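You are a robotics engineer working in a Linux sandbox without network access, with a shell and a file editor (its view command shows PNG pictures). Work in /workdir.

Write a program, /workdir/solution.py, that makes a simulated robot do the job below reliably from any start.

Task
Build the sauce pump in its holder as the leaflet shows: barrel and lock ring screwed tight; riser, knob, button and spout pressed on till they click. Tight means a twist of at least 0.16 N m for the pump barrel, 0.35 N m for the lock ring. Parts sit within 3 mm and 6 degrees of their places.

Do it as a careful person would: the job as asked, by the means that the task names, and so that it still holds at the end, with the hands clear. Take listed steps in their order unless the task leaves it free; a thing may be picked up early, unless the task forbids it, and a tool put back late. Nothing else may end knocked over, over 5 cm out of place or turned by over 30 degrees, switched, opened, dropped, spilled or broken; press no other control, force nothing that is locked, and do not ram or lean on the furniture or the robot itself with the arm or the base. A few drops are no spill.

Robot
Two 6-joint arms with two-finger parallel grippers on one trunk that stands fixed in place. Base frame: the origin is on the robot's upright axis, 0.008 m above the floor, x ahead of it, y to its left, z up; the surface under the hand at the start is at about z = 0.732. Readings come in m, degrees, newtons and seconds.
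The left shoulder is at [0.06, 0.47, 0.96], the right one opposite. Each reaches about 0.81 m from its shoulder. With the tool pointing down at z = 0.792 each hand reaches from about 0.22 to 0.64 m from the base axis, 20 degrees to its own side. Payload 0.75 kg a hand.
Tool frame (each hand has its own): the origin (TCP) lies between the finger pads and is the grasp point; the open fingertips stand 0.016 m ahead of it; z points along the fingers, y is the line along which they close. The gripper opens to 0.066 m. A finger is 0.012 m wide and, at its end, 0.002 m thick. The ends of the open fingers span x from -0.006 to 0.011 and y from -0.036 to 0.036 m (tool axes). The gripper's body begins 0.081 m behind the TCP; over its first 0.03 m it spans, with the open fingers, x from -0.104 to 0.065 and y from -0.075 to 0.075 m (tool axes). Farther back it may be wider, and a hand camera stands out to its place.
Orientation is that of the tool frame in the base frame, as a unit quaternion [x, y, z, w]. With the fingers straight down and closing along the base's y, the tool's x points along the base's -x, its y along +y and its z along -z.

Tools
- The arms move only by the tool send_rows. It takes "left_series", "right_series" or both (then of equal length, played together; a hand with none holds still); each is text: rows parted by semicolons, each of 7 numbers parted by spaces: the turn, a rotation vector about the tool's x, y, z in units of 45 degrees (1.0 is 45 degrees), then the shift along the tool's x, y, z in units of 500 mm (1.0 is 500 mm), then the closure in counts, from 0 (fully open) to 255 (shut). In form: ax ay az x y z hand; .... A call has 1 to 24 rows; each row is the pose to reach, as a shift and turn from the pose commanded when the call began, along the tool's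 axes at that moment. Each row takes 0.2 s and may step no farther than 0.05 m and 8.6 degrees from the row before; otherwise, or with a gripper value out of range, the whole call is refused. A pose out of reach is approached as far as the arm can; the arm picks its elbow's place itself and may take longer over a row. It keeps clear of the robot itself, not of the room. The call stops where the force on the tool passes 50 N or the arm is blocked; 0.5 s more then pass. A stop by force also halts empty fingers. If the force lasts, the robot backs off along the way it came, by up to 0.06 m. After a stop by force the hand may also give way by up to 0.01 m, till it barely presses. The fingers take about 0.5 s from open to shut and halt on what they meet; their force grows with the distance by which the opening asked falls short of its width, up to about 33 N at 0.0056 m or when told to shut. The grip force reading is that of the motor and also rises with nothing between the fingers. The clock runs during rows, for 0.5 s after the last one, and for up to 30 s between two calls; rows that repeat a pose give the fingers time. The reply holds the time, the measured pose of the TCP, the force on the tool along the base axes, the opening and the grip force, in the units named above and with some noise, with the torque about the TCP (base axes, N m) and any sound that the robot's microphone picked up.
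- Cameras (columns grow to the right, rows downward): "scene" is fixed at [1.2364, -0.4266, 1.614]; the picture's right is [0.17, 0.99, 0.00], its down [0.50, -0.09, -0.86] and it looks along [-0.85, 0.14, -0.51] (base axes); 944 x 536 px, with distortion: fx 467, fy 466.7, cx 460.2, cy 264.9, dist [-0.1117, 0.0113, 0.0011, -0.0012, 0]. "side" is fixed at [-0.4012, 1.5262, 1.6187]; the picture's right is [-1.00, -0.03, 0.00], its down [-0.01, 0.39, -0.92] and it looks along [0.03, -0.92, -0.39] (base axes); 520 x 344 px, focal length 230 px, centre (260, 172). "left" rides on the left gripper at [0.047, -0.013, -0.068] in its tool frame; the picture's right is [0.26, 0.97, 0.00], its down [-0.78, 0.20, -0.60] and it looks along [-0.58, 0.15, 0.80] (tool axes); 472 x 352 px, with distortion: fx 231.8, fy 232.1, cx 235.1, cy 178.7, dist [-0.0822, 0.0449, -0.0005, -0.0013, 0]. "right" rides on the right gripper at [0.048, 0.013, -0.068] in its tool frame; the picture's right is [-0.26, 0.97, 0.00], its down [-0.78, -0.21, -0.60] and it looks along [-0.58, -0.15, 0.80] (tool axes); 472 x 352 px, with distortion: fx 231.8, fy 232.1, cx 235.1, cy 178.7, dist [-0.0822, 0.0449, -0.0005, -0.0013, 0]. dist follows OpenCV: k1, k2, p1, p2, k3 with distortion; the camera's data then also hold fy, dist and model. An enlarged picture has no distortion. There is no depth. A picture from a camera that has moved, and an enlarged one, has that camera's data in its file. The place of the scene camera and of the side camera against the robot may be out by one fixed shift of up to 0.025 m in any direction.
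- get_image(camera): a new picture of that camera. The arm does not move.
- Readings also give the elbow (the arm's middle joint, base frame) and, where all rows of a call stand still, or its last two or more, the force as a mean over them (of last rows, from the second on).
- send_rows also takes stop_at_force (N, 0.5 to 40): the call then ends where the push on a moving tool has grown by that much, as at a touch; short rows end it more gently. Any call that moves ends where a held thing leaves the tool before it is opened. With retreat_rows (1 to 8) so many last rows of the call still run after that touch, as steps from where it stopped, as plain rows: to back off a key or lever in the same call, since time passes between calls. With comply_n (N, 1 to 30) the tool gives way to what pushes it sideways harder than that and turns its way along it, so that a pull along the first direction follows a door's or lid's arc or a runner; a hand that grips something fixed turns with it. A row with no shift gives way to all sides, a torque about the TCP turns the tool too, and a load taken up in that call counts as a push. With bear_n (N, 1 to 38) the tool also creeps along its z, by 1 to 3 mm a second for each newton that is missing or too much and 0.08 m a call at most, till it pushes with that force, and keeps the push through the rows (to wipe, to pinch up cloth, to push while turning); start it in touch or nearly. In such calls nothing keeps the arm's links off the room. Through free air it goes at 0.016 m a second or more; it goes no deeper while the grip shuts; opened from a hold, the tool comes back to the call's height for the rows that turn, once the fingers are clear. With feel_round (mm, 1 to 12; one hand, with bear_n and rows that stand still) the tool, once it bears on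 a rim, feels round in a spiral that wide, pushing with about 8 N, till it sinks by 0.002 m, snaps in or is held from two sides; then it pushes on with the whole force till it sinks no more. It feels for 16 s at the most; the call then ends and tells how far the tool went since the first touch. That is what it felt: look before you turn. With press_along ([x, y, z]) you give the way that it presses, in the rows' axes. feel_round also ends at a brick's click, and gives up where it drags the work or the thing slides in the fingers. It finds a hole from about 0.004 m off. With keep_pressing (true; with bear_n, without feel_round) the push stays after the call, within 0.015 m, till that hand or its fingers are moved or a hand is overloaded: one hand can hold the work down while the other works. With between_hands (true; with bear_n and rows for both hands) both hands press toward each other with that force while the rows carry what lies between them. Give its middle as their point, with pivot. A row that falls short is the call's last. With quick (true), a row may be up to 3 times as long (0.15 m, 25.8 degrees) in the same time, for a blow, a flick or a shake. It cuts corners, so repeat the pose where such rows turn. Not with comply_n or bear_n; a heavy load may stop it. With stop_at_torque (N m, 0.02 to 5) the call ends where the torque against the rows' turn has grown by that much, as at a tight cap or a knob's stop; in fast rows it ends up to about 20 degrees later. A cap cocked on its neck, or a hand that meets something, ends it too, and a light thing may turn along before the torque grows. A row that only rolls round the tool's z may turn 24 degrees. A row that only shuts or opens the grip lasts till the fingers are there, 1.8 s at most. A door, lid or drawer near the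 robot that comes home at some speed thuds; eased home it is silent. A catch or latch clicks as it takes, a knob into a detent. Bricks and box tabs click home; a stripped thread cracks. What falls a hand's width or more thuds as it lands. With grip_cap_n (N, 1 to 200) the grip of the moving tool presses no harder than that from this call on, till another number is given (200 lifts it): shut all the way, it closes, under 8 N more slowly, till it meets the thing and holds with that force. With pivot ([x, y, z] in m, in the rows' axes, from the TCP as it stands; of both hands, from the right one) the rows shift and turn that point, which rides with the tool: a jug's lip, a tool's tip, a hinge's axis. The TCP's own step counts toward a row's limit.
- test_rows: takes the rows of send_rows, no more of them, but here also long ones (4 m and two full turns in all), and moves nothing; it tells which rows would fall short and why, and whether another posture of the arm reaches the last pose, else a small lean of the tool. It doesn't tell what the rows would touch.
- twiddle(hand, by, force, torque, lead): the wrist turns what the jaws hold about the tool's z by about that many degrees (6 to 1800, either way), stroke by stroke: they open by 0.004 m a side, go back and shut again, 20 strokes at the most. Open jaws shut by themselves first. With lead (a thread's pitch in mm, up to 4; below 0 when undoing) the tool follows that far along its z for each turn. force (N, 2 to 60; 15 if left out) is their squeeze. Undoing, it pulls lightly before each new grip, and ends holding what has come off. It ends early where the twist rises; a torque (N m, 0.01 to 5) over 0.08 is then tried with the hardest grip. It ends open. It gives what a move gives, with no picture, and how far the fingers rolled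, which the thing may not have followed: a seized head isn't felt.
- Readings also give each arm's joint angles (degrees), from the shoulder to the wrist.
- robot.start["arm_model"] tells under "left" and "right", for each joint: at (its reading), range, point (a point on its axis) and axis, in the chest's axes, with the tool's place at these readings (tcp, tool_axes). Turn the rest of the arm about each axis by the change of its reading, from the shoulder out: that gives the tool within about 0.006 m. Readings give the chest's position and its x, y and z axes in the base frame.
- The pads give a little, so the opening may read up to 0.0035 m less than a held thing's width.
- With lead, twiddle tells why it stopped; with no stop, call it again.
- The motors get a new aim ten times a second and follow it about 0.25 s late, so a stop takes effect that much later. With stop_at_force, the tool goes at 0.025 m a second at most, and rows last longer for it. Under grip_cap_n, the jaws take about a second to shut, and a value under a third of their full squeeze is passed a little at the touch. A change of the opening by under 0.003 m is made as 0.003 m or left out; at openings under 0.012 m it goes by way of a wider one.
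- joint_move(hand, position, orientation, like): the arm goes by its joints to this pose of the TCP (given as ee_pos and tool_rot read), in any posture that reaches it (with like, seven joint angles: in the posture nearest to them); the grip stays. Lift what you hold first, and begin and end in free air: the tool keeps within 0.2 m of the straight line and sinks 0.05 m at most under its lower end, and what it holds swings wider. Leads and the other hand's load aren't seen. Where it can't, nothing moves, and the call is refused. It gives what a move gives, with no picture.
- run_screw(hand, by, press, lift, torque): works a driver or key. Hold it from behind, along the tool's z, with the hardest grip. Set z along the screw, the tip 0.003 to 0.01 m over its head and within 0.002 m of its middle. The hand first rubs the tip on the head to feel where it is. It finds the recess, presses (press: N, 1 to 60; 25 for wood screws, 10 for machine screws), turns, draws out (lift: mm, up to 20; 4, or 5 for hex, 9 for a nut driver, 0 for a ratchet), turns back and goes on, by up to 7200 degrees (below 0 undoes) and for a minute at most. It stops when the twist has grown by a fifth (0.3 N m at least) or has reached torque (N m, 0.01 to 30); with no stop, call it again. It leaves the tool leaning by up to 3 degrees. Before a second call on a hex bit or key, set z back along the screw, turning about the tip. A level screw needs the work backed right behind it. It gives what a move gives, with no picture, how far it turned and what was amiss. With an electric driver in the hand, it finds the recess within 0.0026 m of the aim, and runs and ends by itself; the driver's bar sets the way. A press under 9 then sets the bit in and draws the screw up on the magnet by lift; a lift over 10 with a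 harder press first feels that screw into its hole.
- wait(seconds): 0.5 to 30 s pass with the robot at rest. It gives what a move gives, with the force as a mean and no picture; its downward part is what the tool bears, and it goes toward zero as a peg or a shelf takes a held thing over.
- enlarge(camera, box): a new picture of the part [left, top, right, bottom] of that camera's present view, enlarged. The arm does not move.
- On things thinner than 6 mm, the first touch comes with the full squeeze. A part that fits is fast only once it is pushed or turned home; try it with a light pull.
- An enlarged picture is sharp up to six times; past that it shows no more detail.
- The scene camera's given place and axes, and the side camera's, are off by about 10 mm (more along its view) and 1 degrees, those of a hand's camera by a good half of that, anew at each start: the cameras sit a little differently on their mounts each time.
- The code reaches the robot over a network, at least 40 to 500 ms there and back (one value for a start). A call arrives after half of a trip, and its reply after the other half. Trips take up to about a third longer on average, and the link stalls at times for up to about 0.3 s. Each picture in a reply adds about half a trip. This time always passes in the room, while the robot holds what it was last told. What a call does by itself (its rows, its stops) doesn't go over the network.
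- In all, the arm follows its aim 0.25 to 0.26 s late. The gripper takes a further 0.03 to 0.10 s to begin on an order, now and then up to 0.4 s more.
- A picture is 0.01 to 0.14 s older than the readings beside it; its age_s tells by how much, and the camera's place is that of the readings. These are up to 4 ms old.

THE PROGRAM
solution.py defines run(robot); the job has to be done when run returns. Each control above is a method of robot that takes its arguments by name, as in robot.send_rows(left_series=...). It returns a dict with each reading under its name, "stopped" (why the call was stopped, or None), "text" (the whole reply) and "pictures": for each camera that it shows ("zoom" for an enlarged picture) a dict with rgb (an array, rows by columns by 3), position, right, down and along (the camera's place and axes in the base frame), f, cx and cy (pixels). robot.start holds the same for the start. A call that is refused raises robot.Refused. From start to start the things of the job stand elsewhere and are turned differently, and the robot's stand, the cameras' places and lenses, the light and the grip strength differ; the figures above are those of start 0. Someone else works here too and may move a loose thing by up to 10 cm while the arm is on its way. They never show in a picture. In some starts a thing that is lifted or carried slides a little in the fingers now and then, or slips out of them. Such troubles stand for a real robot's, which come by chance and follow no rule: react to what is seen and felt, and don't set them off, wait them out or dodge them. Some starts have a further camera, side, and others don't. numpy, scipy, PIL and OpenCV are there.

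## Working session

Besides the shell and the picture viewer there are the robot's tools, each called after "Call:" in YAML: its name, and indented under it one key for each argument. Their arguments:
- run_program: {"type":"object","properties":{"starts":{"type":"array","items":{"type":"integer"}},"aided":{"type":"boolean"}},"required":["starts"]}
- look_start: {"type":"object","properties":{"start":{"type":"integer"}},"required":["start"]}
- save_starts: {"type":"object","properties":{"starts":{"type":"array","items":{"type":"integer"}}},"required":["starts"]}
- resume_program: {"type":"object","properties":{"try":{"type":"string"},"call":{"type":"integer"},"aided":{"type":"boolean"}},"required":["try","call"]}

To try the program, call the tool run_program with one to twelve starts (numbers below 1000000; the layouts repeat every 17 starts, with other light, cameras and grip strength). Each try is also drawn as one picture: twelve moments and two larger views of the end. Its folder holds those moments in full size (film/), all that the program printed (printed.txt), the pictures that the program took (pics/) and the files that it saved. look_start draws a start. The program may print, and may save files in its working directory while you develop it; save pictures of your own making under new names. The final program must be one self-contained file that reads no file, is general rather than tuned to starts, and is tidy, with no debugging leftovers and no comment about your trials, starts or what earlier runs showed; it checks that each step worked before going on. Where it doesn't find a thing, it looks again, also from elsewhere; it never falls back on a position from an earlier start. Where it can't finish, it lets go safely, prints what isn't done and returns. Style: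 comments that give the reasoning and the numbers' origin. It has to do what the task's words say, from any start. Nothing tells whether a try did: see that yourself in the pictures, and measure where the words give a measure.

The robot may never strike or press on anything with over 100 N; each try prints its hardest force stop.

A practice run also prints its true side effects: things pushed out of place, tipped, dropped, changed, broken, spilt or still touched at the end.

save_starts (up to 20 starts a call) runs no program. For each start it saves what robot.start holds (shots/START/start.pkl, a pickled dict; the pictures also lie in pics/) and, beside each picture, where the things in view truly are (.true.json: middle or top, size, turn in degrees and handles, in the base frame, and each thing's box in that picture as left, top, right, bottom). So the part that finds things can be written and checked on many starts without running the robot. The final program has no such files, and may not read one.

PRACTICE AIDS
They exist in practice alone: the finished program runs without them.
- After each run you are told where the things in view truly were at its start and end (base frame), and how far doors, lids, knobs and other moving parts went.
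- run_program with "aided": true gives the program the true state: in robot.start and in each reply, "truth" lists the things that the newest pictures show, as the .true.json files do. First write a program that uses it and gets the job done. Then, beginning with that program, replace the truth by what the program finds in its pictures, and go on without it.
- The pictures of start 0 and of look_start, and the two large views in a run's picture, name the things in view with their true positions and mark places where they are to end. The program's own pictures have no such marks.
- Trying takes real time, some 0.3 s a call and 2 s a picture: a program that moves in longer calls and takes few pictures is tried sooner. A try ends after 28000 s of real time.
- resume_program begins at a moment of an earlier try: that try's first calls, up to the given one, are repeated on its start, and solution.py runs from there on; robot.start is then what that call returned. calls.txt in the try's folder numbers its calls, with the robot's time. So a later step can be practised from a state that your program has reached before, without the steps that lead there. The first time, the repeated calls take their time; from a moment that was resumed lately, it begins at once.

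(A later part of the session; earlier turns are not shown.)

```bash
cd /workdir && cat src/l_plan.py src/m_handle.py
```

```text
# ---------------------------------------------------------------- planning holds
# A part may have to change hands, or to be stood up, on its way to the pump. It is then put down on a free spot of
# the table and taken anew. The cheapest chain of such holds is found by a search.

PAD_X, TIP_Z = 2.5 * MM, 16 * MM  # the middle of a pad's width, and the fingertips, in tool axes
OPENING = 12 * MM  # how much wider than a part the fingers go round it
GRAZE = -1.5 * MM  # as a last resort the fingers may brush a neighbour by this much
STOPOVER = 3  # the cost of putting a part down on its way; a hand that leans by 35 degrees costs 1
SPINS = range(0, 360, 15)


class Pinch:
    """Where the fingers take a part: a point between them, its width there and how far the tips reach beyond it.

    They close across the z of axes, at any of the spins about it.
    """

    def __init__(self, point, width, bite, cost=0.0, spins=SPINS, axes=np.eye(3)):
        self.frame, self.width, self.bite = pose(axes, np.array(point) * MM), width * MM, bite * MM
        self.cost, self.spins = cost, spins


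PINCHES = {
    BLOCK: [Pinch((0, 0, 26), 55.8, 9, 0, (0, 180)), Pinch((0, 0, 17), 55.8, 9, 1, (0, 180))],
    BALL: [Pinch((0, 0, 8), 16, 6), Pinch((0, 0, 8), 16, 3.5, 1.5)],
    BARREL: [Pinch((0, 0, 81), 53.4, 10), Pinch((0, 0, 46), 43, 10, 0.3), Pinch((0, 0, 46), 43, 5, 1.5)],
    RISER: [Pinch((0, 0, 101), 17.8, 7.5), Pinch((0, 0, 52), 23.8, 9, 0.3), Pinch((0, 0, 52), 23.8, 4, 1.3)],
    SPRING: [Pinch((0, 0, 37), 34, 8), Pinch((0, 0, 22), 34, 8, 1)],
    PISTON: [Pinch((0, 0, 86), 9, 12), Pinch((0, 0, 45), 9, 5, 1)],
    GUIDE: [Pinch((0, 0, 20), 22, 5), Pinch((0, 0, 21), 22, 4, 0.3), Pinch((0, 0, 21.5), 22, 3, 0.7),
            Pinch((0, 0, 12), 41.8, 6, 1.5)],
    LID: [Pinch((22 + 73.3 * np.cos(a), 73.3 * np.sin(a), 10), 2.9, 6.5, 0, (np.degrees(a) + 90, np.degrees(a) - 90))
          for a in np.radians(SPINS)],
    LOCK_RING: [Pinch((0, 0, 11), 56.4, 6)],
    RING: [Pinch((0, 0, 6), 24, 4), Pinch((0, 0, 7.5), 24, 3, 0.7)],
    KNOB: [Pinch((0, 0, 19), 42, 9)],
    BUTTON: [Pinch((0, 0, 10.5), 25.8, 4), Pinch((0, 0, 11.5), 25.8, 2.5, 0.7)],
    SPOUT: [Pinch((0, 0, 19), 26.8, 9), Pinch((0, 0, 9), 26.8, 4.5, 0.7),
            Pinch((29, 0, 26.9), 8.8, 5, 1.5, range(0, 360, 20), rot_y(90))]}


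@cache
def symmetries(kind):
    """Turns that leave a part as it is."""
    pitches = range(-60, 61, 10) if kind.symmetry == "ball" else [0]
    return np.array([turned(np.eye(4), rot_z(spin) @ rot_y(pitch), kind.shape.middle)
                     for spin in ([0] if kind.symmetry == "none" else SPINS) for pitch in pitches])


@cache
def grips(kind):
    """Poses of the tool in a part's frame, less those that symmetry gives, each with its width and cost."""
    found = []
    for pinch in PINCHES[kind]:
        for spin in pinch.spins if kind.symmetry == "none" else [0]:
            for pitch in range(0, 360, {"ball": 360, "none": 10}.get(kind.symmetry, 5)):
                tool = pinch.frame @ tool_pose((0, 0, 0), spin, pitch) @ pose(position=[-PAD_X, 0, pinch.bite - TIP_Z])
                points = apply(inverse(tool), kind.shape.skin)
                shut, body = hand_clearance(points, pinch.width)
                wide = hand_clearance(points, min(pinch.width + OPENING, FULL_GAP))[0]
                if shut > -0.6 * MM and wide > 0.5 * MM and body > 10 * MM:
                    found.append((tool, pinch.width, pinch.cost))
    return [np.array(column) for column in zip(*found)]


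class Stop:
    """A pose that a part is taken or let go in, coming down from lift above, and the stop that it then settles in."""

    def __init__(self, place, cost=0.0, lift=0.025, opening=OPENING, rest=None):
        self.place, self.cost, self.lift, self.opening, self.rest = place, cost, lift, opening, rest or self


# An arm's tool on a part at a stop. grip is the number of the entry of grips().
Hold = namedtuple("Hold", "cost stop arm grip tool width")


def holds_at(bench, kind, stop, tools, widths, arms):
    """The holds that the arms reach on a part there. Upright hands with level fingers cost the least."""
    tools = stop.place @ symmetries(kind)[:, None] @ tools
    numbers = np.broadcast_to(np.arange(len(widths)), tools.shape[:2])
    lean, skew = np.degrees(np.arccos(-tools[..., 2, 2].clip(-1, 1))), np.degrees(np.arcsin(tools[..., 2, 1].clip(-1, 1)))
    keep = (lean < 66) & (np.abs(skew) < 50)
    tools, numbers, cost = tools[keep], numbers[keep], (lean[keep] / 35) ** 2 + np.abs(skew[keep] / 12) ** 1.5
    tips = (tools[:, 2, :3] @ hand_corners(0).T).min(-1) - np.abs(tools[:, 2, 1]) * (widths[numbers] + stop.opening) / 2
    body = (tools[:, 2, :3] @ HAND_BODY.points.T).min(-1) - 8 * MM
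    room = np.minimum(tips, body) + tools[:, 2, 3] - min(bench.table, apply(stop.place, kind.shape.points)[:, 2].min())
    # A part held far from its centre of mass swings round between the pads.
    lever = np.cross(apply(stop.place, kind.bulk.centre) - tools[:, :3, 3] - 8 * MM * tools[:, :3, 2], tools[:, :3, 1])[:, 2]
    cost += stop.cost + 3 * ramp(room, 1.5 * MM, -2 * MM) ** 2 + (lever / (28 * MM)) ** 2
    tools, numbers, cost = (column[room > -2 * MM] for column in (tools, numbers, cost))
    lifted = tools.copy()
    lifted[:, 2, 3] += stop.lift
    found = []
    for arm in arms:
        q, fine = arm.solve(np.array([tools, lifted, drawn_back(tools, 0.04)]))
        total = cost + strain(q).max(0)
        found += [Hold(total[k], stop, arm, numbers[k], tools[k], widths[numbers[k]]) for k in np.nonzero(fine.all(0))[0]]
    return found


def picks(bench, thing):
    """The holds on a part where it lies. In a tight spot the fingers may open less widely."""
    return [hold for stop in (Stop(thing.place), Stop(thing.place, 1.5, opening=OPENING / 2))
            for hold in holds_at(bench, thing.kind, stop, *grips(thing.kind)[:2], bench.arms)]


def puts(bench, stop):
    """The holds that bring the held part to a stop."""
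    return holds_at(bench, bench.held.kind, stop, inverse(bench.grip)[None], np.array([bench.width]), [bench.working])


def elbow_room(points, tool, width, opening):
    """The least distance of these points from the hand, shut there and open on its way in and out."""
    local, wide, room = apply(inverse(tool), points), min(width + opening, FULL_GAP), 1
    local = local[(local[:, 2] < 0.03) & np.all(np.abs(local[:, :2]) < np.where(local[:, 2:] < -0.05, 0.14, 0.07), axis=1)]
    for shift, gap in ((0, wide), (0, width), (0.015 * UP, wide), (0.04 * UP, wide), (-0.03 * tool[2, :3], width)):
        if room < GRAZE or not len(local):
            break
        fingers, body = hand_clearance(local + shift, gap)
        room = min(room, fingers, body - 8 * MM)
    return room


def crowding(points, hold):
    """A cost for things near a hold."""
    room = elbow_room(points, hold.tool, hold.width, hold.stop.opening)
    return 2 * ramp(room, 8 * MM, 0) ** 2 + 12 * ramp(room, 0.3 * MM, GRAZE) if room > GRAZE else np.inf


def free_stops(bench, thing):
    """Stops on free spots of the table, well within reach and away from the holder."""
    spots = np.array([(x, y) for x in np.arange(0.27, 0.62, 0.015) for y in np.arange(-0.42, 0.43, 0.015)])
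    room = cKDTree(np.vstack([bench.obstacles(thing)[:, :2], *bench.shunned])).query(spots)[0]
    # The pump's lid will overhang the holder, and bar the way to what lies behind it.
    beside = spots - next(other for other in bench.things if other.kind is HOLDER).middle[:2]
    room = np.min([room, bench.margin(spots) - 0.03, np.hypot(beside[:, 0].clip(max=0), beside[:, 1]) - 0.11], axis=0)
    strips, stops = np.digitize(spots[:, 1], [-0.22, -0.1, 0, 0.1, 0.22]), []
    for rest in thing.kind.rests:
        spare = room - np.linalg.norm(apply(rest, thing.shape.points)[:, :2], axis=1).max()
        merit = np.where(spare > 12 * MM, np.minimum(spare, 0.06) - np.abs(spots - [0.38, 0]) @ [0.1, 0.05], -1)
        plain = thing.kind.symmetry != "none" and abs(rest[2, 2]) > 0.99
        leanings = thing.kind.leanings(rest)[:1 if plain else None]
        # One spot in each strip of the table, so that each arm has some, and some serve both.
        for strip in np.unique(strips[merit > -1]):
            k = np.where(strips == strip, merit, -1).argmax()
            # What lies on its side may roll.
            cost, settled = STOPOVER + 2 * ramp(spare[k], 0.05, 0) + 1.5 * (rest[2, 2] < 0.99), None
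            for yaw in range(0, 360, 45):
                spot = pose(rot_z(yaw), [*spots[k], bench.table])
                if not (plain and settled):
                    settled = Stop(spot @ rest, cost)
                    stops.append(settled)
                stops += [Stop(spot @ leaning, cost + 1, rest=settled) for leaning in leanings]
    return stops


def cheapest_chain(bench, thing, goal, stopovers, aside):
    """An A* search from the part as it is to the goal; with aside, by way of a stopover. Returns cost and first hold.

    Nodes are stops, and pairs of an arm and a grip. Holds are tested for crowding only once they are the cheapest.
    """
    kind, points = thing.kind, bench.obstacles(thing)
    tools, widths, costs = grips(kind)
    queue, order, links, done = [], itertools.count(), {}, set()
    for stop in [goal, *stopovers]:
        for hold in holds_at(bench, kind, stop, tools, widths, bench.arms):
            links.setdefault(stop, []).append(hold)
            for early in (False,) if stop is goal else (False, True):
                links.setdefault((hold.arm, hold.grip, early), []).append(hold)
    last_leg = min([hold.cost for hold in links.get(goal, ())], default=0)

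    @cache
    def near(x, y):
        return points[np.linalg.norm(points[:, :2] - [x, y], axis=1) < 0.18 + 2 * (points[:, 2] - bench.table)]

    def offer(cost, node, first, untested):
        if node not in done and cost < np.inf:
            heappush(queue, (cost + last_leg * (node is not goal), next(order), cost, node, first, untested))

    if bench.held:
        for stop in stopovers if aside else [goal, *stopovers]:
            for hold in puts(bench, stop):
                offer(hold.cost, stop.rest, hold, hold)
    else:
        for hold in picks(bench, thing):
            offer(hold.cost + costs[hold.grip], (hold.arm, hold.grip, aside), hold, hold)
    while queue:
        cost, node, first, untested = heappop(queue)[2:]
        if node in done:
            continue
        if untested:
            offer(cost + crowding(near(*untested.tool[:2, 3].round(1)), untested), node, first, None)
        elif node is goal:
            return cost, first
        else:
            done.add(node)
            for hold in links.get(node, ()):
                if node is hold.stop:
                    offer(cost + hold.cost - node.cost + costs[hold.grip], (hold.arm, hold.grip, False), first, hold)
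                else:
                    offer(cost + hold.cost, hold.stop.rest, first, hold)
    return np.inf, None


def next_hold(bench, thing, goal, aside):
    """Where to take a part next, or to put it if it is held, on its way to the goal."""
    cost, first = cheapest_chain(bench, thing, goal, [], aside)
    if cost > STOPOVER + 1.5:
        last_resort = [Stop(bench.origin, 5 * STOPOVER, opening=OPENING / 2)] if bench.held else []
        cost, first = cheapest_chain(bench, thing, goal, free_stops(bench, thing) + last_resort, aside)
    log("plan", thing.kind.name, round(cost, 1))
    if first is None:
        raise Trouble(f"the hands find no way to bring the {thing.kind.name} there")
    return first


# ---------------------------------------------------------------- handling parts

def measure_grip(bench):
    """See how the held part lies in the fingers, where it may have slid or swung round."""
    arm, thing = bench.working, bench.held
    thing.place, thing.views = arm.tool @ bench.grip, []
    bench.snap(arm, thing)
    view, shape, best = thing.views[-1], thing.shape, (0.7 * FOUND, bench.grip)
    if thing.kind is SPRING:
        shape, view.edges = SPRING_ENVELOPE, busy_outlines(view.edges, length(view.eye - thing.middle) / view.focal[0])
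    for swing, spread, doubt in [(0, (1.2, 0.8, 1.2, 1.5, 2.5, 1.5), 0)] + [(swing, (4, 0.8, 4, 2, 9, 2), 0.03)
                                                                            for swing in (0, -20, 20, -40, 40, -60, 60)]:
        if swing and best[0] > FOUND:
            break
        guess = view.tool @ turned(bench.grip, rot_y(swing), np.array([PAD_X, 0, TIP_Z / 2]))
        place, share = fit(shape, guess, [view], spread, view.tool, bench.hiders(thing))
        if share - doubt > best[0]:
            best = share - doubt, inverse(view.tool) @ thing.kind.like(place, view.tool @ bench.grip)
    log(" in hand", round(best[0], 2), fmt(best[1] @ inverse(bench.grip)), arm.gap)
    if best[1] is bench.grip and not holds(arm, bench.width):
        raise Lost("it is no longer in the fingers")
    bench.grip, thing.place = best[1], arm.tool @ best[1]


def holds(arm, width):
    """Whether the fingers have shut on something of this width. The pads give by up to 3.5 mm."""
    return max(width - 4.5 * MM, 0.5 * MM) < arm.gap < width + 1.5 * MM


def take(bench, thing, hold, lift):
    """Pick a part up, unless a last look shows that it lies too far off for this hold."""
    arm, planned = hold.arm, thing.place
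    bench.travel(arm, arm.postures(drawn_back(hold.tool, 40 * MM)), min(hold.width + hold.stop.opening, FULL_GAP))
    bench.snap(arm, thing)
    share = bench.measure(thing, (3, 3, 0.8, 1, 1, 3), 1)
    log(" hover", round(share, 2), fmt(inverse(planned) @ thing.place))
    if share < FOUND:
        raise Lost("it is no longer there")
    if thing.kind.apart(planned, thing.place) > 5 * MM:
        return
    tool = thing.place @ inverse(planned) @ hold.tool
    arm.settle(tool, tool[:3, 2], 1.6 * MM)
    # The closing fingers centre the part between them.
    grip = shifted(inverse(arm.tool) @ thing.place, [0, -(inverse(arm.tool) @ tool)[1, 3], 0])
    arm.set_gap(0)
    log(" gap", arm.gap, round(hold.width, 4))
    if not holds(arm, hold.width):
        raise Lost("the fingers missed it")
    bench.held, bench.grip, bench.width, bench.origin = thing, grip, hold.width, thing.place
    arm.move(shifted(arm.tool, lift * UP), 10 * MM)
    measure_grip(bench)


def height_over(bench, place):
    return (bench.working.tool @ bench.grip)[2, 3] - place[2, 3]


def steer(bench, place, poses, force=0):
    """Take the held part through poses over a place, pressing it down. Returns the height that it gets to."""
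    bench.working.bear(poses @ inverse(bench.grip), force, bench.grip[:3, 3])
    trace(bench, place)
    # The valve block tips out of its holder if the pump is pushed aside.
    if length((bench.working.tool @ bench.grip - place)[:2, 3]) > 6 * MM:
        raise Trouble("it is pushed aside")
    return height_over(bench, place)


def glide(bench, place, heights, force=0):
    return steer(bench, place, [shifted(place, height * UP) for height in heights], force)


def sink(bench, place, lowest):
    """Lower the held part over a place until it rests, or is down to lowest. Returns its height.

    The arm gives by 1 mm for 2 N, so a step of 4 mm that is blocked presses lightly and shows as a lag.
    """
    height, stalls = height_over(bench, place), 0
    while height > lowest and stalls < 2:
        step = 2 * MM if stalls else min(4 * MM, height - lowest + 2 * MM)
        before, height = height, glide(bench, place, height - step * np.array([0.4, 0.7, 0.85, 0.94, 0.98, 1]), 2 * stalls)
        stalls = stalls + 1 if before - height < 0.8 * MM else 0
    trace()
    return height


def rock(bench, place, lowest):
    """Walk a part down a rod that it grips, by rocking it. Under a plain push the soft arm would lunge as it frees."""
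    height, force = height_over(bench, place), 6
    outward = unit((place[:3, 3] - bench.working.shoulder) * [1, 1, 0])
    while height > lowest and force < 24:
        here = shifted(place, height * UP)
        poses = [turned(here, rot(outward * np.radians(tilt)), apply(here, bench.held.shape.middle))
                 for tilt in (4, 0, -4, 0) * 4 + (0,)]
        before, height = height, steer(bench, place, poses, force)
        force = force + 2 if before - height < 0.8 * MM else max(force - 1, 5)
        if before - height > 6 * MM:
            break
    trace()
    if force >= 24:
        raise Trouble("it sticks on the rod")


def peck(bench, place, rim):
    """Find the opening for a part that rests on a rim at this height. Returns the place where it went in.

    It is lifted and set down on the points of a sunflower spiral: sliding it would drag the loose parts along.
    """
    bias = np.zeros(3)
    for k in range(25):
        offset = rot_z(137.5 * k) @ [0.45 * MM * np.sqrt(k), 0, 0]
        spot = shifted(place, offset - bias)
        if glide(bench, spot, rim + MM * np.array([4, 6, 6, 4, 2.5, 1.5, 0.7, 0, -0.7, -1.4, -2.1, -2.8, -3.5])) < rim - 1.5 * MM:
            trace()
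            return spot
        bias[:2] += 0.35 * ((bench.working.tool @ bench.grip)[:3, 3] - place[:3, 3] - offset)[:2]
    trace()
    raise Trouble("it does not go in")


def feed(bench, place, lowest, home, rubbing):
    """Lower the held part into a place, past all rims and the heights where it rubs. Returns the line it took.

    It is in once it rests below the height home.
    """
    spot = place
    for _ in range(10):
        height = sink(bench, spot, lowest)
        if height < home:
            return spot
        if rubbing[0] < height < rubbing[1]:
            rock(bench, place, rubbing[0])
        else:
            spot = peck(bench, place, height)
    raise Trouble("it does not go in")


def let_go(bench, opening=OPENING):
    arm, thing = bench.working, bench.held
    arm.bear([arm.tool] * 2, 0)
    thing.place, thing.views, bench.held = arm.tool @ bench.grip, [], None
    arm.set_gap(bench.width + opening)
    arm.move(drawn_back(arm.tool, 40 * MM), 8 * MM)


def hover(bench, place, height):
    """Carry the held part to this height over a place. Returns False if it has slid so that the hold is no good."""
    arm, before = bench.working, bench.grip
    bench.travel(arm, arm.postures(shifted(place, height * UP) @ inverse(bench.grip)))
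    measure_grip(bench)
    return bench.held.kind.apart(before, bench.grip) < 3 * MM


def put_down(bench, hold):
    """Put the held part on the table, unless it has slid so that the hold is no good. Returns whether it did."""
    thing, place = bench.held, hold.tool @ bench.grip
    if hover(bench, place, hold.stop.lift):
        if sink(bench, place, -3 * MM) > 6 * MM:
            bench.working.move(shifted(bench.working.tool, 20 * MM * UP), 10 * MM)
            bench.shunned.append(place[:2, 3])
            raise Trouble("it does not come down to the table")
        let_go(bench)
        thing.place = thing.kind.like(hold.stop.rest.place)
    return not bench.held


def bring(bench, thing, goal, aside=False):
    """Get a part to hover over the goal, by way of stopovers if need be, and return its pose at the goal.

    With aside, get it only to a stopover.
    """
    for _ in range(12):
        hold = next_hold(bench, thing, goal, aside)
        log("hold", hold.arm.name, "lean", round(angle_between(hold.tool[:3, 2], -UP)), hold.tool[:3, 3],
            "pick" if not bench.held else "goal" if hold.stop is goal else "put", np.degrees(hold.arm.solve(hold.tool)[0]).round())
        if not bench.held:
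            # What is stuck part way into the pump has to be lifted straight out.
            offset = goal.place[:3, 3] + goal.lift * UP - thing.place[:3, 3]
            take(bench, thing, hold, max(30 * MM, offset[2] * (length(offset[:2]) < 10 * MM)))
        elif hold.stop is goal:
            place = hold.tool @ bench.grip
            if hover(bench, place, goal.lift):
                return place
        elif put_down(bench, hold) and aside:
            return thing.place
    raise Trouble("it keeps shifting")


def free_hand(bench):
    """Open the fingers a little and draw them back from whatever they are at."""
    arm, bench.held = bench.working, None
    arm.bear([arm.tool] * 2, 0)
    arm.set_gap(arm.gap + OPENING * (arm.closure == 255))
    if arm.reaches(drawn_back(arm.tool, 40 * MM)):
        arm.move(drawn_back(arm.tool, 40 * MM), 8 * MM)
```

```bash
cd /workdir && cat src/n_build.py; cat dev/prelude.py dev/exp_all.py
```

```text
# ---------------------------------------------------------------- building the pump

class Step:
    """How a part goes into the pump, in millimetres in the pump's frame.

    Its foot passes the first rim at the height mouth and ends at seat; the landmark is the part that shows where.
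    It is let go short above the seat: there its thread begins, or the fingers can follow no farther.
    """

    def __init__(self, kind, landmark, x, mouth, seat, short=0, opening=12, snaps=False, torque=0.0, rubs=(0, 0)):
        self.kind, self.landmark, self.snaps, self.torque = kind, landmark, snaps, torque
        self.seat = pose(position=np.array([x, 0, seat]) * MM)
        self.depth, self.short, self.opening = (mouth - seat - short) * MM, short * MM, opening * MM
        self.rubbing, self.thread = (np.array(rubs) - seat) * MM, self.short if torque else 0

    def goal(self, pump):
        return Stop(shifted(pump.place @ self.seat, self.short * UP), 0, self.depth + 22 * MM, self.opening)

    def holds(self, pump, thing):
        """Whether a part sits at this place, or on its thread, as closely as the cameras can tell."""
        place = shifted(pump.place @ self.seat, self.thread * UP)
        found = self.kind.like(thing.place, place)
        shift = apply(found, thing.shape.middle) - apply(place, thing.shape.middle)
        return length(shift[:2]) < 5 * MM and abs(shift[2]) < 4 * MM and distance(place, found)[1] < 6


# The order is the leaflet's.
STEPS = (Step(BLOCK, HOLDER, 0, 18, 5),
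         Step(BALL, BLOCK, 0, 39, 17, short=17, opening=5),
         Step(BALL, BLOCK, SPAN, 39, 17, short=22, opening=5),
         Step(BARREL, BLOCK, 0, 39, 27, short=4, torque=0.16),
         Step(RISER, BLOCK, SPAN, 39, 27, snaps=True),
         Step(SPRING, BARREL, 0, 128, 27, short=76, opening=6),
         Step(PISTON, BARREL, 0, 128, 72),
         Step(GUIDE, BARREL, 0, 178, 118, rubs=(131, 163)),
         Step(LID, GUIDE, 0, 178, 112),
         Step(LOCK_RING, GUIDE, 0, 178, 115, short=6, torque=0.35),
         Step(RING, LOCK_RING, 0, 178, 142),
         Step(RING, LOCK_RING, 0, 178, 151),
         Step(KNOB, RING, 0, 178, 167, snaps=True),
         Step(BUTTON, KNOB, 0, 190, 185, snaps=True),
         Step(SPOUT, RISER, SPAN, 136, 119, snaps=True))
PITCH = 2 * MM
HOLD_DOWN = 12  # newtons that keep the loose valve block in its holder while a thread is turned
PRESSES = range(8, 45, 6)  # newtons; a push fit takes up to about 32
PRESSING_HEIGHT = {RISER: 109 * MM, KNOB: 18 * MM, BUTTON: 15 * MM, SPOUT: 32 * MM}
TURNING_HEIGHT = {BARREL: 86 * MM, LOCK_RING: 21 * MM}  # where the TCP sets the pads on the part's widest ring


class Pump:
    """The parts mounted so far. They move as one, as the valve block has some play in the holder."""

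    def __init__(self, bench):
        if not any(thing.kind is HOLDER for thing in bench.things):
            bench.things.append(find_again(bench, HOLDER))
        self.holder = holder = next(thing for thing in bench.things if thing.kind is HOLDER)
        self.parts = []
        self.place = pose(rot_z(bearing(holder.place[:3, 0])), holder.place[:3, 3])

    def part(self, kind):
        return [thing for thing in (self.holder, *self.parts) if thing.kind is kind][-1]

    def move(self, change):
        self.place = change @ self.place
        for thing in self.parts:
            thing.place = change @ thing.place


def peek(bench, thing, marks):
    """Take a close-up of these points of a thing, moving the hand aside just so far that its load does not hide them."""
    arm, points, choices = bench.working, bench.obstacles(), []
    room = bench.clearance(arm, arm.q, points).clip(max=SAFE) - 5 * MM
    for reach, heading in [(0, 0), *itertools.product((0.02, 0.04, 0.06, 0.09, 0.12), range(0, 360, 30))]:
        q, fine = arm.solve(shifted(arm.tool, rot_z(heading) @ [reach, 0, 0]))
        if not reach or fine and np.all(bench.clearance(arm, q, points) > room):
            view = View(arm.lens, arm, q - arm.offset)
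            hiders = view.hiders + bench.hiders(thing, bench.held) + [(bench.held.shape, view.tool @ bench.grip)]
            hidden = [shape.hides(apply(inverse(place), marks), apply(inverse(place), view.eye)) for shape, place in hiders]
            shown = (view.contains(view.project(marks), 8) & ~np.any(hidden, axis=0)).mean()
            again = any(length(view.eye - other.eye) < 15 * MM for other in thing.views)
            choices.append((shown - 4 * reach - 0.05 * strain(q) - 0.5 * again, q, shown, reach))
    _, q, shown, reach = max(choices, key=itemgetter(0))
    log(" peek", round(shown, 2), reach)
    arm.follow(arm.arc(arm.q, q, 15 * MM))
    bench.held.place = arm.tool @ bench.grip
    thing.views.append(arm.close_up(marks, 1.5))


def locate_mouth(bench, pump, step):
    """Measure the pump's place from the posture that will mount the part, so that the arm's own errors cancel."""
    landmark, mouth = pump.part(step.landmark), apply(pump.place @ step.seat, (step.short + step.depth) * UP)
    away = np.linalg.norm((landmark.skin - mouth) * [1, 1, 3], axis=1)
    marks, landmark.views = landmark.skin[away < away.min() + 15 * MM], []
    for _ in range(3):
        peek(bench, landmark, marks[::len(marks) // 40 + 1])
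        turn = 0.7 if landmark.kind.symmetry == "none" else 0.001
        place, share = fit(landmark.shape, landmark.place, landmark.views[-1:], (1.5, 1.5, 0.7, 0.001, 0.001, turn),
                           hiders=bench.hiders(landmark))
        log(" mouth", round(share, 2), (place[:3, 3] - landmark.place[:3, 3]) / MM)
        if share > FOUND:
            change, landmark.place = place @ inverse(landmark.place), landmark.place
            pump.move(change)
            landmark.place = place
            return change
    raise Trouble(f"the {step.landmark.name} does not show where it should")


def snap_home(bench, place):
    """Press the held part ever harder until it is heard to snap in, or slides in the fingers."""
    for force in PRESSES:
        if bench.working.snaps or glide(bench, place, [height_over(bench, place) - 1 * MM] * 3, force) < -5 * MM:
            break
    trace()


def press(bench, step, thing):
    """Press a part home with the tips of the shut fingers."""
    top, points, choices = apply(thing.place, PRESSING_HEIGHT[thing.kind] * UP), bench.obstacles(thing), []
    tip = np.array([PAD_X, 0, TIP_Z])
    for arm, lean, heading in itertools.product(bench.arms, range(0, 46, 5), SPINS):
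        tool = tool_pose(top, heading, lean) @ pose(position=-tip)
        q, fine = arm.solve([tool, shifted(tool, 25 * MM * UP)])
        if fine.all() and elbow_room(points, tool, 0, 0) > 2 * MM:
            choices.append(((lean / 25) ** 2 + strain(q).max(), arm, tool))
    if not choices:
        raise Trouble("no hand can press it")
    _, arm, tool = min(choices, key=itemgetter(0))
    bench.travel(arm, arm.postures(shifted(tool, 25 * MM * UP)), 0)
    arm.settle(shifted(tool, 7 * MM * UP), -UP, 1.2 * MM, tip)
    arm.snaps = 0
    for force in (0, 2, 4, *PRESSES):
        if not arm.snaps and length((arm.tool - tool)[:2, 3]) < 5 * MM:
            arm.bear([shifted(tool, (arm.tool[2, 3] - tool[2, 3] - (2 if force < 8 else 1) * MM) * UP)] * 3, force, tip)
            log(" press", force, miss(arm, tool), arm.force, extra(arm))
    arm.bear([arm.tool] * 2, 0)
    arm.move(shifted(tool, 25 * MM * UP), 8 * MM)
    if not arm.snaps:
        print(f"The {thing.kind.name} was pressed on firmly, but no click was heard.")


def insert(bench, pump, step, thing):
    """Bring a part over its place, lower it in and let go. Returns whether it was heard to snap in."""
    place = bring(bench, thing, step.goal(pump))
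    arm = bench.working
    place = locate_mouth(bench, pump, step) @ place
    arm.move(shifted(place, (step.depth + 18 * MM) * UP) @ inverse(bench.grip), 12 * MM)
    arm.settle(shifted(place, (step.depth + 4 * MM) * UP) @ inverse(bench.grip), -UP, 0.8 * MM, bench.grip[:3, 3])
    arm.snaps = 0
    try:
        # Heights are known to 2 mm or so. Apart from the button's, no rim is under 7 mm above a part's place.
        lowest, home = (1 if step.short > step.thread else -4) * MM, min(4.5 * MM, 0.6 * step.depth)
        place = feed(bench, place, lowest, home, step.rubbing)
        if step.snaps:
            snap_home(bench, place)
    except Lost:
        raise
    except Trouble:
        trace()
        # A part that grips the rod is left there, as it would draw the piston out.
        height = height_over(bench, place)
        if not (arm.snaps or height < step.rubbing[1]):
            arm.bear([shifted(place, each * UP) @ inverse(bench.grip)
                      for each in np.linspace(height, step.depth + 18 * MM, 14)], 0)
            raise
    log(" release", true(thing.kind.name))
    let_go(bench, step.opening)
    return arm.snaps > 0


def confirm(bench, pump, step, thing):
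    """Look whether a part that was let go has come to its place: from where the hand is, then from elsewhere."""
    expected = thing.kind.like(shifted(pump.place @ step.seat, step.thread * UP))
    for slant in (None, 5, 35):
        thing.place = expected
        if slant:
            bench.look(thing, slant)
        else:
            bench.snap(bench.working, thing)
        share = bench.measure(thing, (1.5, 1.5, 1.5, 2, 2, 2), 1)
        log(" after", round(share, 2), fmt(inverse(expected) @ thing.place), true(thing.kind.name))
        if share > FOUND and step.holds(pump, thing):
            return
    raise Lost("it does not show at its place")


def longest_stroke(bench, thing):
    """The arm and its poses, 4 degrees apart, that turn a mounted part farthest clockwise.

    An upright hand only rolls its wrist. Where the arms are too short for that, a leaning hand circles the part.
    """
    points, centre, best = bench.obstacles(thing), apply(thing.place, TURNING_HEIGHT[thing.kind] * UP), (0, None, None)
    for arm, lean, roll in itertools.product(bench.arms, range(0, 41, 5), (0, 180)):
        tools = np.array([tool_pose(centre, -heading, lean, roll) for heading in range(0, 720, 4)])
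        q, fine = arm.solve([tools, drawn_back(tools, 22 * MM)])
        good = fine.all(0) & (strain(q).max(0) < 1.2)
        good[1:] &= np.abs(np.diff(q[0], axis=0)).max(1) < 0.3
        for run in np.split(np.arange(len(tools)), np.nonzero(~good)[0]):
            run = run[1:73]
            merit = len(run) * np.exp(-lean / 30 - strain(q[0, run]).sum() / (len(run) + 1))
            if merit > best[0] and all(elbow_room(points, tool, FULL_GAP, 0) > 0 for tool in tools[run[::4]]):
                best = merit, arm, tools[run]
    if best[1] is None:
        raise Trouble("no hand can turn it")
    return best[1:]


def turn(arm, first, span, left, torque):
    """Turn the gripped part by up to span degrees. Returns how far it went and whether it is tight.

    The twist is read between short calls, as a stop on torque misses a thread that is tight from the outset.
    The calls get shorter still when few degrees of the thread are left.
    """
    # The joints' friction shows in the reading, the more so the more the hand leans.
    friction = 0.1 + 0.35 * length(first[:2, 2])
    start, width, angle, firm = shifted(first, (arm.tool[2, 3] - first[2, 3]) * UP), arm.gap, 0, 0
    arm.bear([start] * 2, HOLD_DOWN)
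    while angle < span and firm < 2:
        step = 1 if arm.moment[2] > friction + 0.15 else np.clip(left - angle - 20, 4, 32)
        angles = np.linspace(angle, min(angle + step, span), int(step / 4) + 2)[1:]
        tools = [shifted(turned(start, rot_z(-each), start[:3, 3]), -PITCH * each / 360 * UP) for each in angles]
        arm.bear(tools, HOLD_DOWN)
        angle, firm = angles[-1], firm + 1 if arm.moment[2] > torque + friction + 0.12 else 0
        _tr.append(f"{angle:.0f}:{arm.moment[2]:.2f}/{arm.force[2]:.0f}/{distance(arm.tool, tools[-1])[1]:.1f}/{distance(arm.tool, tools[-1])[0] / MM:.1f}{extra(arm)}")
        if abs(arm.gap - width) > 2 * MM or length((arm.tool - tools[-1])[:2, 3]) > 4 * MM:
            break
    trace()
    arm.bear([arm.tool] * 2, 0)
    return angle, firm >= 2


def screw(bench, step, thing):
    """Turn a part that stands on its thread until it is tight, stroke by stroke."""
    arm, tools = longest_stroke(bench, thing)
    log(" stroke", arm.name, len(tools) * 4, "lean", round(angle_between(tools[0][:3, 2], -UP)), np.degrees(arm.solve(tools[[0, -1]])[0]).round().tolist())
    left = 360 * step.thread / PITCH
    bench.travel(arm, arm.postures(drawn_back(tools[0], 45 * MM)), FULL_GAP)
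    while left > -720:
        first = shifted(tools[0], (PITCH * max(left, 0) / 360 - step.thread) * UP)
        arm.settle(first, first[:3, 2], 1.5 * MM)
        arm.set_gap(0)
        angle, tight = turn(arm, first, 4 * len(tools) - 4, left, step.torque)
        left -= angle
        arm.set_gap(FULL_GAP)
        arm.move(drawn_back(arm.tool, (45 if tight else 22) * MM), 8 * MM)
        if tight:
            log(" tight", left, true(thing.kind.name))
            return
        arm.follow(arm.postures(drawn_back(tools[:int(angle / 4) + 1:2][::-1], 22 * MM)))
    raise Trouble("it does not get tight")


def in_the_way(bench, ghost, thing):
    """Whether a part lies where these points of the pump will be, or will be hard to take once they are there."""
    away = cKDTree(ghost).query(thing.skin)[0].min()
    # The fingers that set the valve block down come to just above the holder's wall, which a ball hardly tops.
    if away < (6 if thing.kind is BALL else 25) * MM or away > 0.25:
        return away < 0.25
    points, now, later = bench.obstacles(thing), np.inf, np.inf
    for hold in sorted(picks(bench, thing), key=lambda hold: hold.cost):
        if hold.cost < later:
            cost = hold.cost + crowding(points, hold)
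            now, later = min(now, cost), min(later, cost + crowding(ghost, hold))
    return later > now + STOPOVER


def find_on_pump(bench, pump, step):
    """A part that sits anywhere on its way into the pump, or None."""
    for height in np.arange(step.thread, step.short + step.depth + 10 * MM, 20 * MM):
        merit, thing = examine(bench, step.kind, [shifted(pump.place @ step.seat, (height + more * MM) * UP) for more in (0, -7, 7)])
        if merit > FOUND:
            return thing
    return None


def persist(bench, pump, step, thing, action):
    """Carry out an action on a part. If it goes wrong, start over, and first find the part unless it is still held."""
    for tries_left in reversed(range(7)):
        try:
            return action(bench, pump, step, thing)
        except Trouble as trouble:
            print(f"{thing.kind.name}: {trouble}")
            log("TROUBLE", trouble, true(thing.kind.name), extra(bench.working))
            last = apply(bench.working.tool @ bench.grip, thing.shape.middle) if bench.held else thing.middle
            if isinstance(trouble, Lost) or not bench.held:
                free_hand(bench)
            if not tries_left:
                raise
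        if not bench.held:
            bench.things.remove(thing)
            over_pump = length((last - apply(pump.place @ step.seat, thing.shape.middle))[:2]) < 20 * MM
            found = over_pump and find_on_pump(bench, pump, step) or find_again(bench, step.kind, last)
            thing.place, thing.views = found.place, found.views
            bench.things.append(thing)
            log("found", thing.middle, true(thing.kind.name))


def set_aside(bench, pump, step, thing):
    bring(bench, thing, step.goal(pump), aside=True)


def set_in(bench, pump, step, thing):
    """Get a part to its place. Returns whether it was heard to snap in."""
    if not bench.held and step.holds(pump, thing):
        return False
    snapped = insert(bench, pump, step, thing)
    confirm(bench, pump, step, thing)
    return snapped


def fasten(bench, pump, step, thing):
    """Screw or press on a part that is in place. It is not taken off again, as the valve block would come along."""
    for tries_left in reversed(range(3)):
        thing.place = shifted(pump.place @ step.seat, step.thread * UP)
        try:
            return (screw if step.torque else press)(bench, step, thing)
        except Trouble as trouble:
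            print(f"{thing.kind.name}: {trouble}")
            log("TROUBLE", trouble, true(thing.kind.name), extra(bench.working))
            free_hand(bench)
            if not tries_left:
                raise
        check_pump(bench, pump)


def check_pump(bench, pump):
    """Look whether the valve block still sits in its holder."""
    block = pump.part(BLOCK)
    bench.look(block, 45)
    place, share = fit(block.shape, block.place, block.views[-1:], (2, 2, 1, 1, 1, 1), hiders=bench.hiders(block))
    if share < FOUND or BLOCK.apart(place, block.place) > 6 * MM:
        raise Trouble("the valve block has left its holder")


def carry_out(bench, pump, step):
    """One step of the leaflet, after moving the later parts that it would cover up."""
    def loose(kind):
        return [thing for thing in bench.things if thing.kind is kind and thing not in pump.parts]

    if step.kind in (BLOCK, BARREL, RISER, LID):
        ghost = apply(pump.place @ step.seat, step.kind.shape.skin)
        for later in STEPS[STEPS.index(step) + 1:]:
            for thing in loose(later.kind):
                if in_the_way(bench, ghost, thing):
                    log("ASIDE", thing.kind.name)
                    persist(bench, pump, later, thing, set_aside)
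    if not loose(step.kind):
        bench.things.append(find_again(bench, step.kind))
    thing = loose(step.kind)[0]
    snapped = persist(bench, pump, step, thing, set_in)
    if step.torque or step.snaps and not snapped:
        fasten(bench, pump, step, thing)
    thing.place = pump.place @ step.seat
    pump.parts.append(thing)


def withdraw(bench):
    """Put down what is still held, and take the hands clear."""
    for _ in range(3):
        if bench.held:
            points = bench.obstacles()
            choices = [hold for stop in free_stops(bench, bench.held) + [Stop(bench.origin, 5 * STOPOVER)] for hold in puts(bench, stop)]
            if choices:
                put_down(bench, min(choices, key=lambda hold: hold.cost + crowding(points, hold)))
    if bench.working:
        bench.travel(bench.working, PARKED)


def run(robot):
    bench, steps = Bench(robot), list(STEPS)
    try:
        take_stock(bench)
        pump = Pump(bench)
        while steps:
            carry_out(bench, pump, steps[0])
            del steps[0]
    except (Trouble, robot.Refused) as trouble:
        print(f"Stopped: {trouble}. Not done:", ", ".join(step.kind.name for step in steps))
    try:
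        withdraw(bench)
    except (Trouble, robot.Refused) as trouble:
        print(f"The hands are not back at rest: {trouble}")


import sys,time,pickle,glob
sys.path.insert(0,'/workdir/dev')
import rec
from rec import Rec
np.set_printoptions(linewidth=200,suppress=True,precision=2)
def _log(*a):
    with open('log.txt','a') as f: print(f'[{REC.calls}]',*a,file=f)
builtins.LOG=_log
def begin(robot,state=None):
    global REC
    REC=Rec(robot)
    if state is None: return Bench(REC)
    S=rec.load_state(glob.glob('/workdir/runs/'+state)[0],globals(),REC); REC.calls=S['calls']; REC.truth=S['truth']
    for a in S['b'].arms:
        a.snaps=0
        if not hasattr(a,'doubt'): a.doubt,a.stickiness=np.full(6,8.),np.ones(6)
    return S['b']
def checkpoint(b,name='state'):
    for t in b.things:
        t.views=t.views[-4:]
        for v in t.views: v.__dict__.pop('edges',None)
    rec.save_state(dict(b=b,truth=REC.truth,calls=REC.calls),name+'.pkl',globals()); log('checkpoint',name)
def true(name): return [(x['centre'],x['yaw'],x['tilt'],x['foot_top_z']) for x in REC.latest if name in x['name']]
def one(b,k,n=0): return [t for t in b.things if t.kind is k][n]
def fmt(P): return f'{P[:3,3]*1e3} {np.degrees(rotvec(P[:3,:3]))}'
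def miss(a,T): return f'{(a.tool[:3,3]-T[:3,3])*1e3} {np.degrees(rotvec(a.tool[:3,:3]@T[:3,:3].T))}'
def extra(a): return ' | '.join(l for l in a.reply['text'].split('\n') if not l.startswith(('left_','right_','chest','time_s','head')) and 'joints allow' not in l)
def show(b,a,name): 
    import cv2; cv2.imwrite(name+'.png',a.picture().rgb[...,::-1])
_tr=[]
def trace(b=None,P=None):
    if b is None:
        log(' path',' '.join(_tr)); _tr.clear(); return
    a=b.working; d=((a.tool@b.grip)[:3,3]-P[:3,3])*1e3
    _tr.append(f'({d[0]:.1f} {d[1]:.1f} {d[2]:.1f} F{a.force[2]:.0f}){extra(a)}')
import traceback
RESUME=None
def run(robot):
    t0=time.process_time(); b=begin(robot,RESUME and RESUME[0]); k=RESUME[1] if RESUME else -1; b.__dict__.setdefault('origin',None)
    try:
        if not RESUME: take_stock(b); checkpoint(b,'stock')
        if not hasattr(b,'pump'): b.pump=Pump(b)
        for k in range(max(k,0),len(STEPS)):
            log('STEP',k,STEPS[k].kind.name); carry_out(b,b.pump,STEPS[k]); checkpoint(b,f's{k}')
        k='all'; withdraw(b)
    except Exception as e:
        log(traceback.format_exc()); print('STOP',k,repr(e))
        try: withdraw(b)
        except Exception as e: log(traceback.format_exc())
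    log('END',k,'cpu',round(time.process_time()-t0),'sim',REC.now)
```

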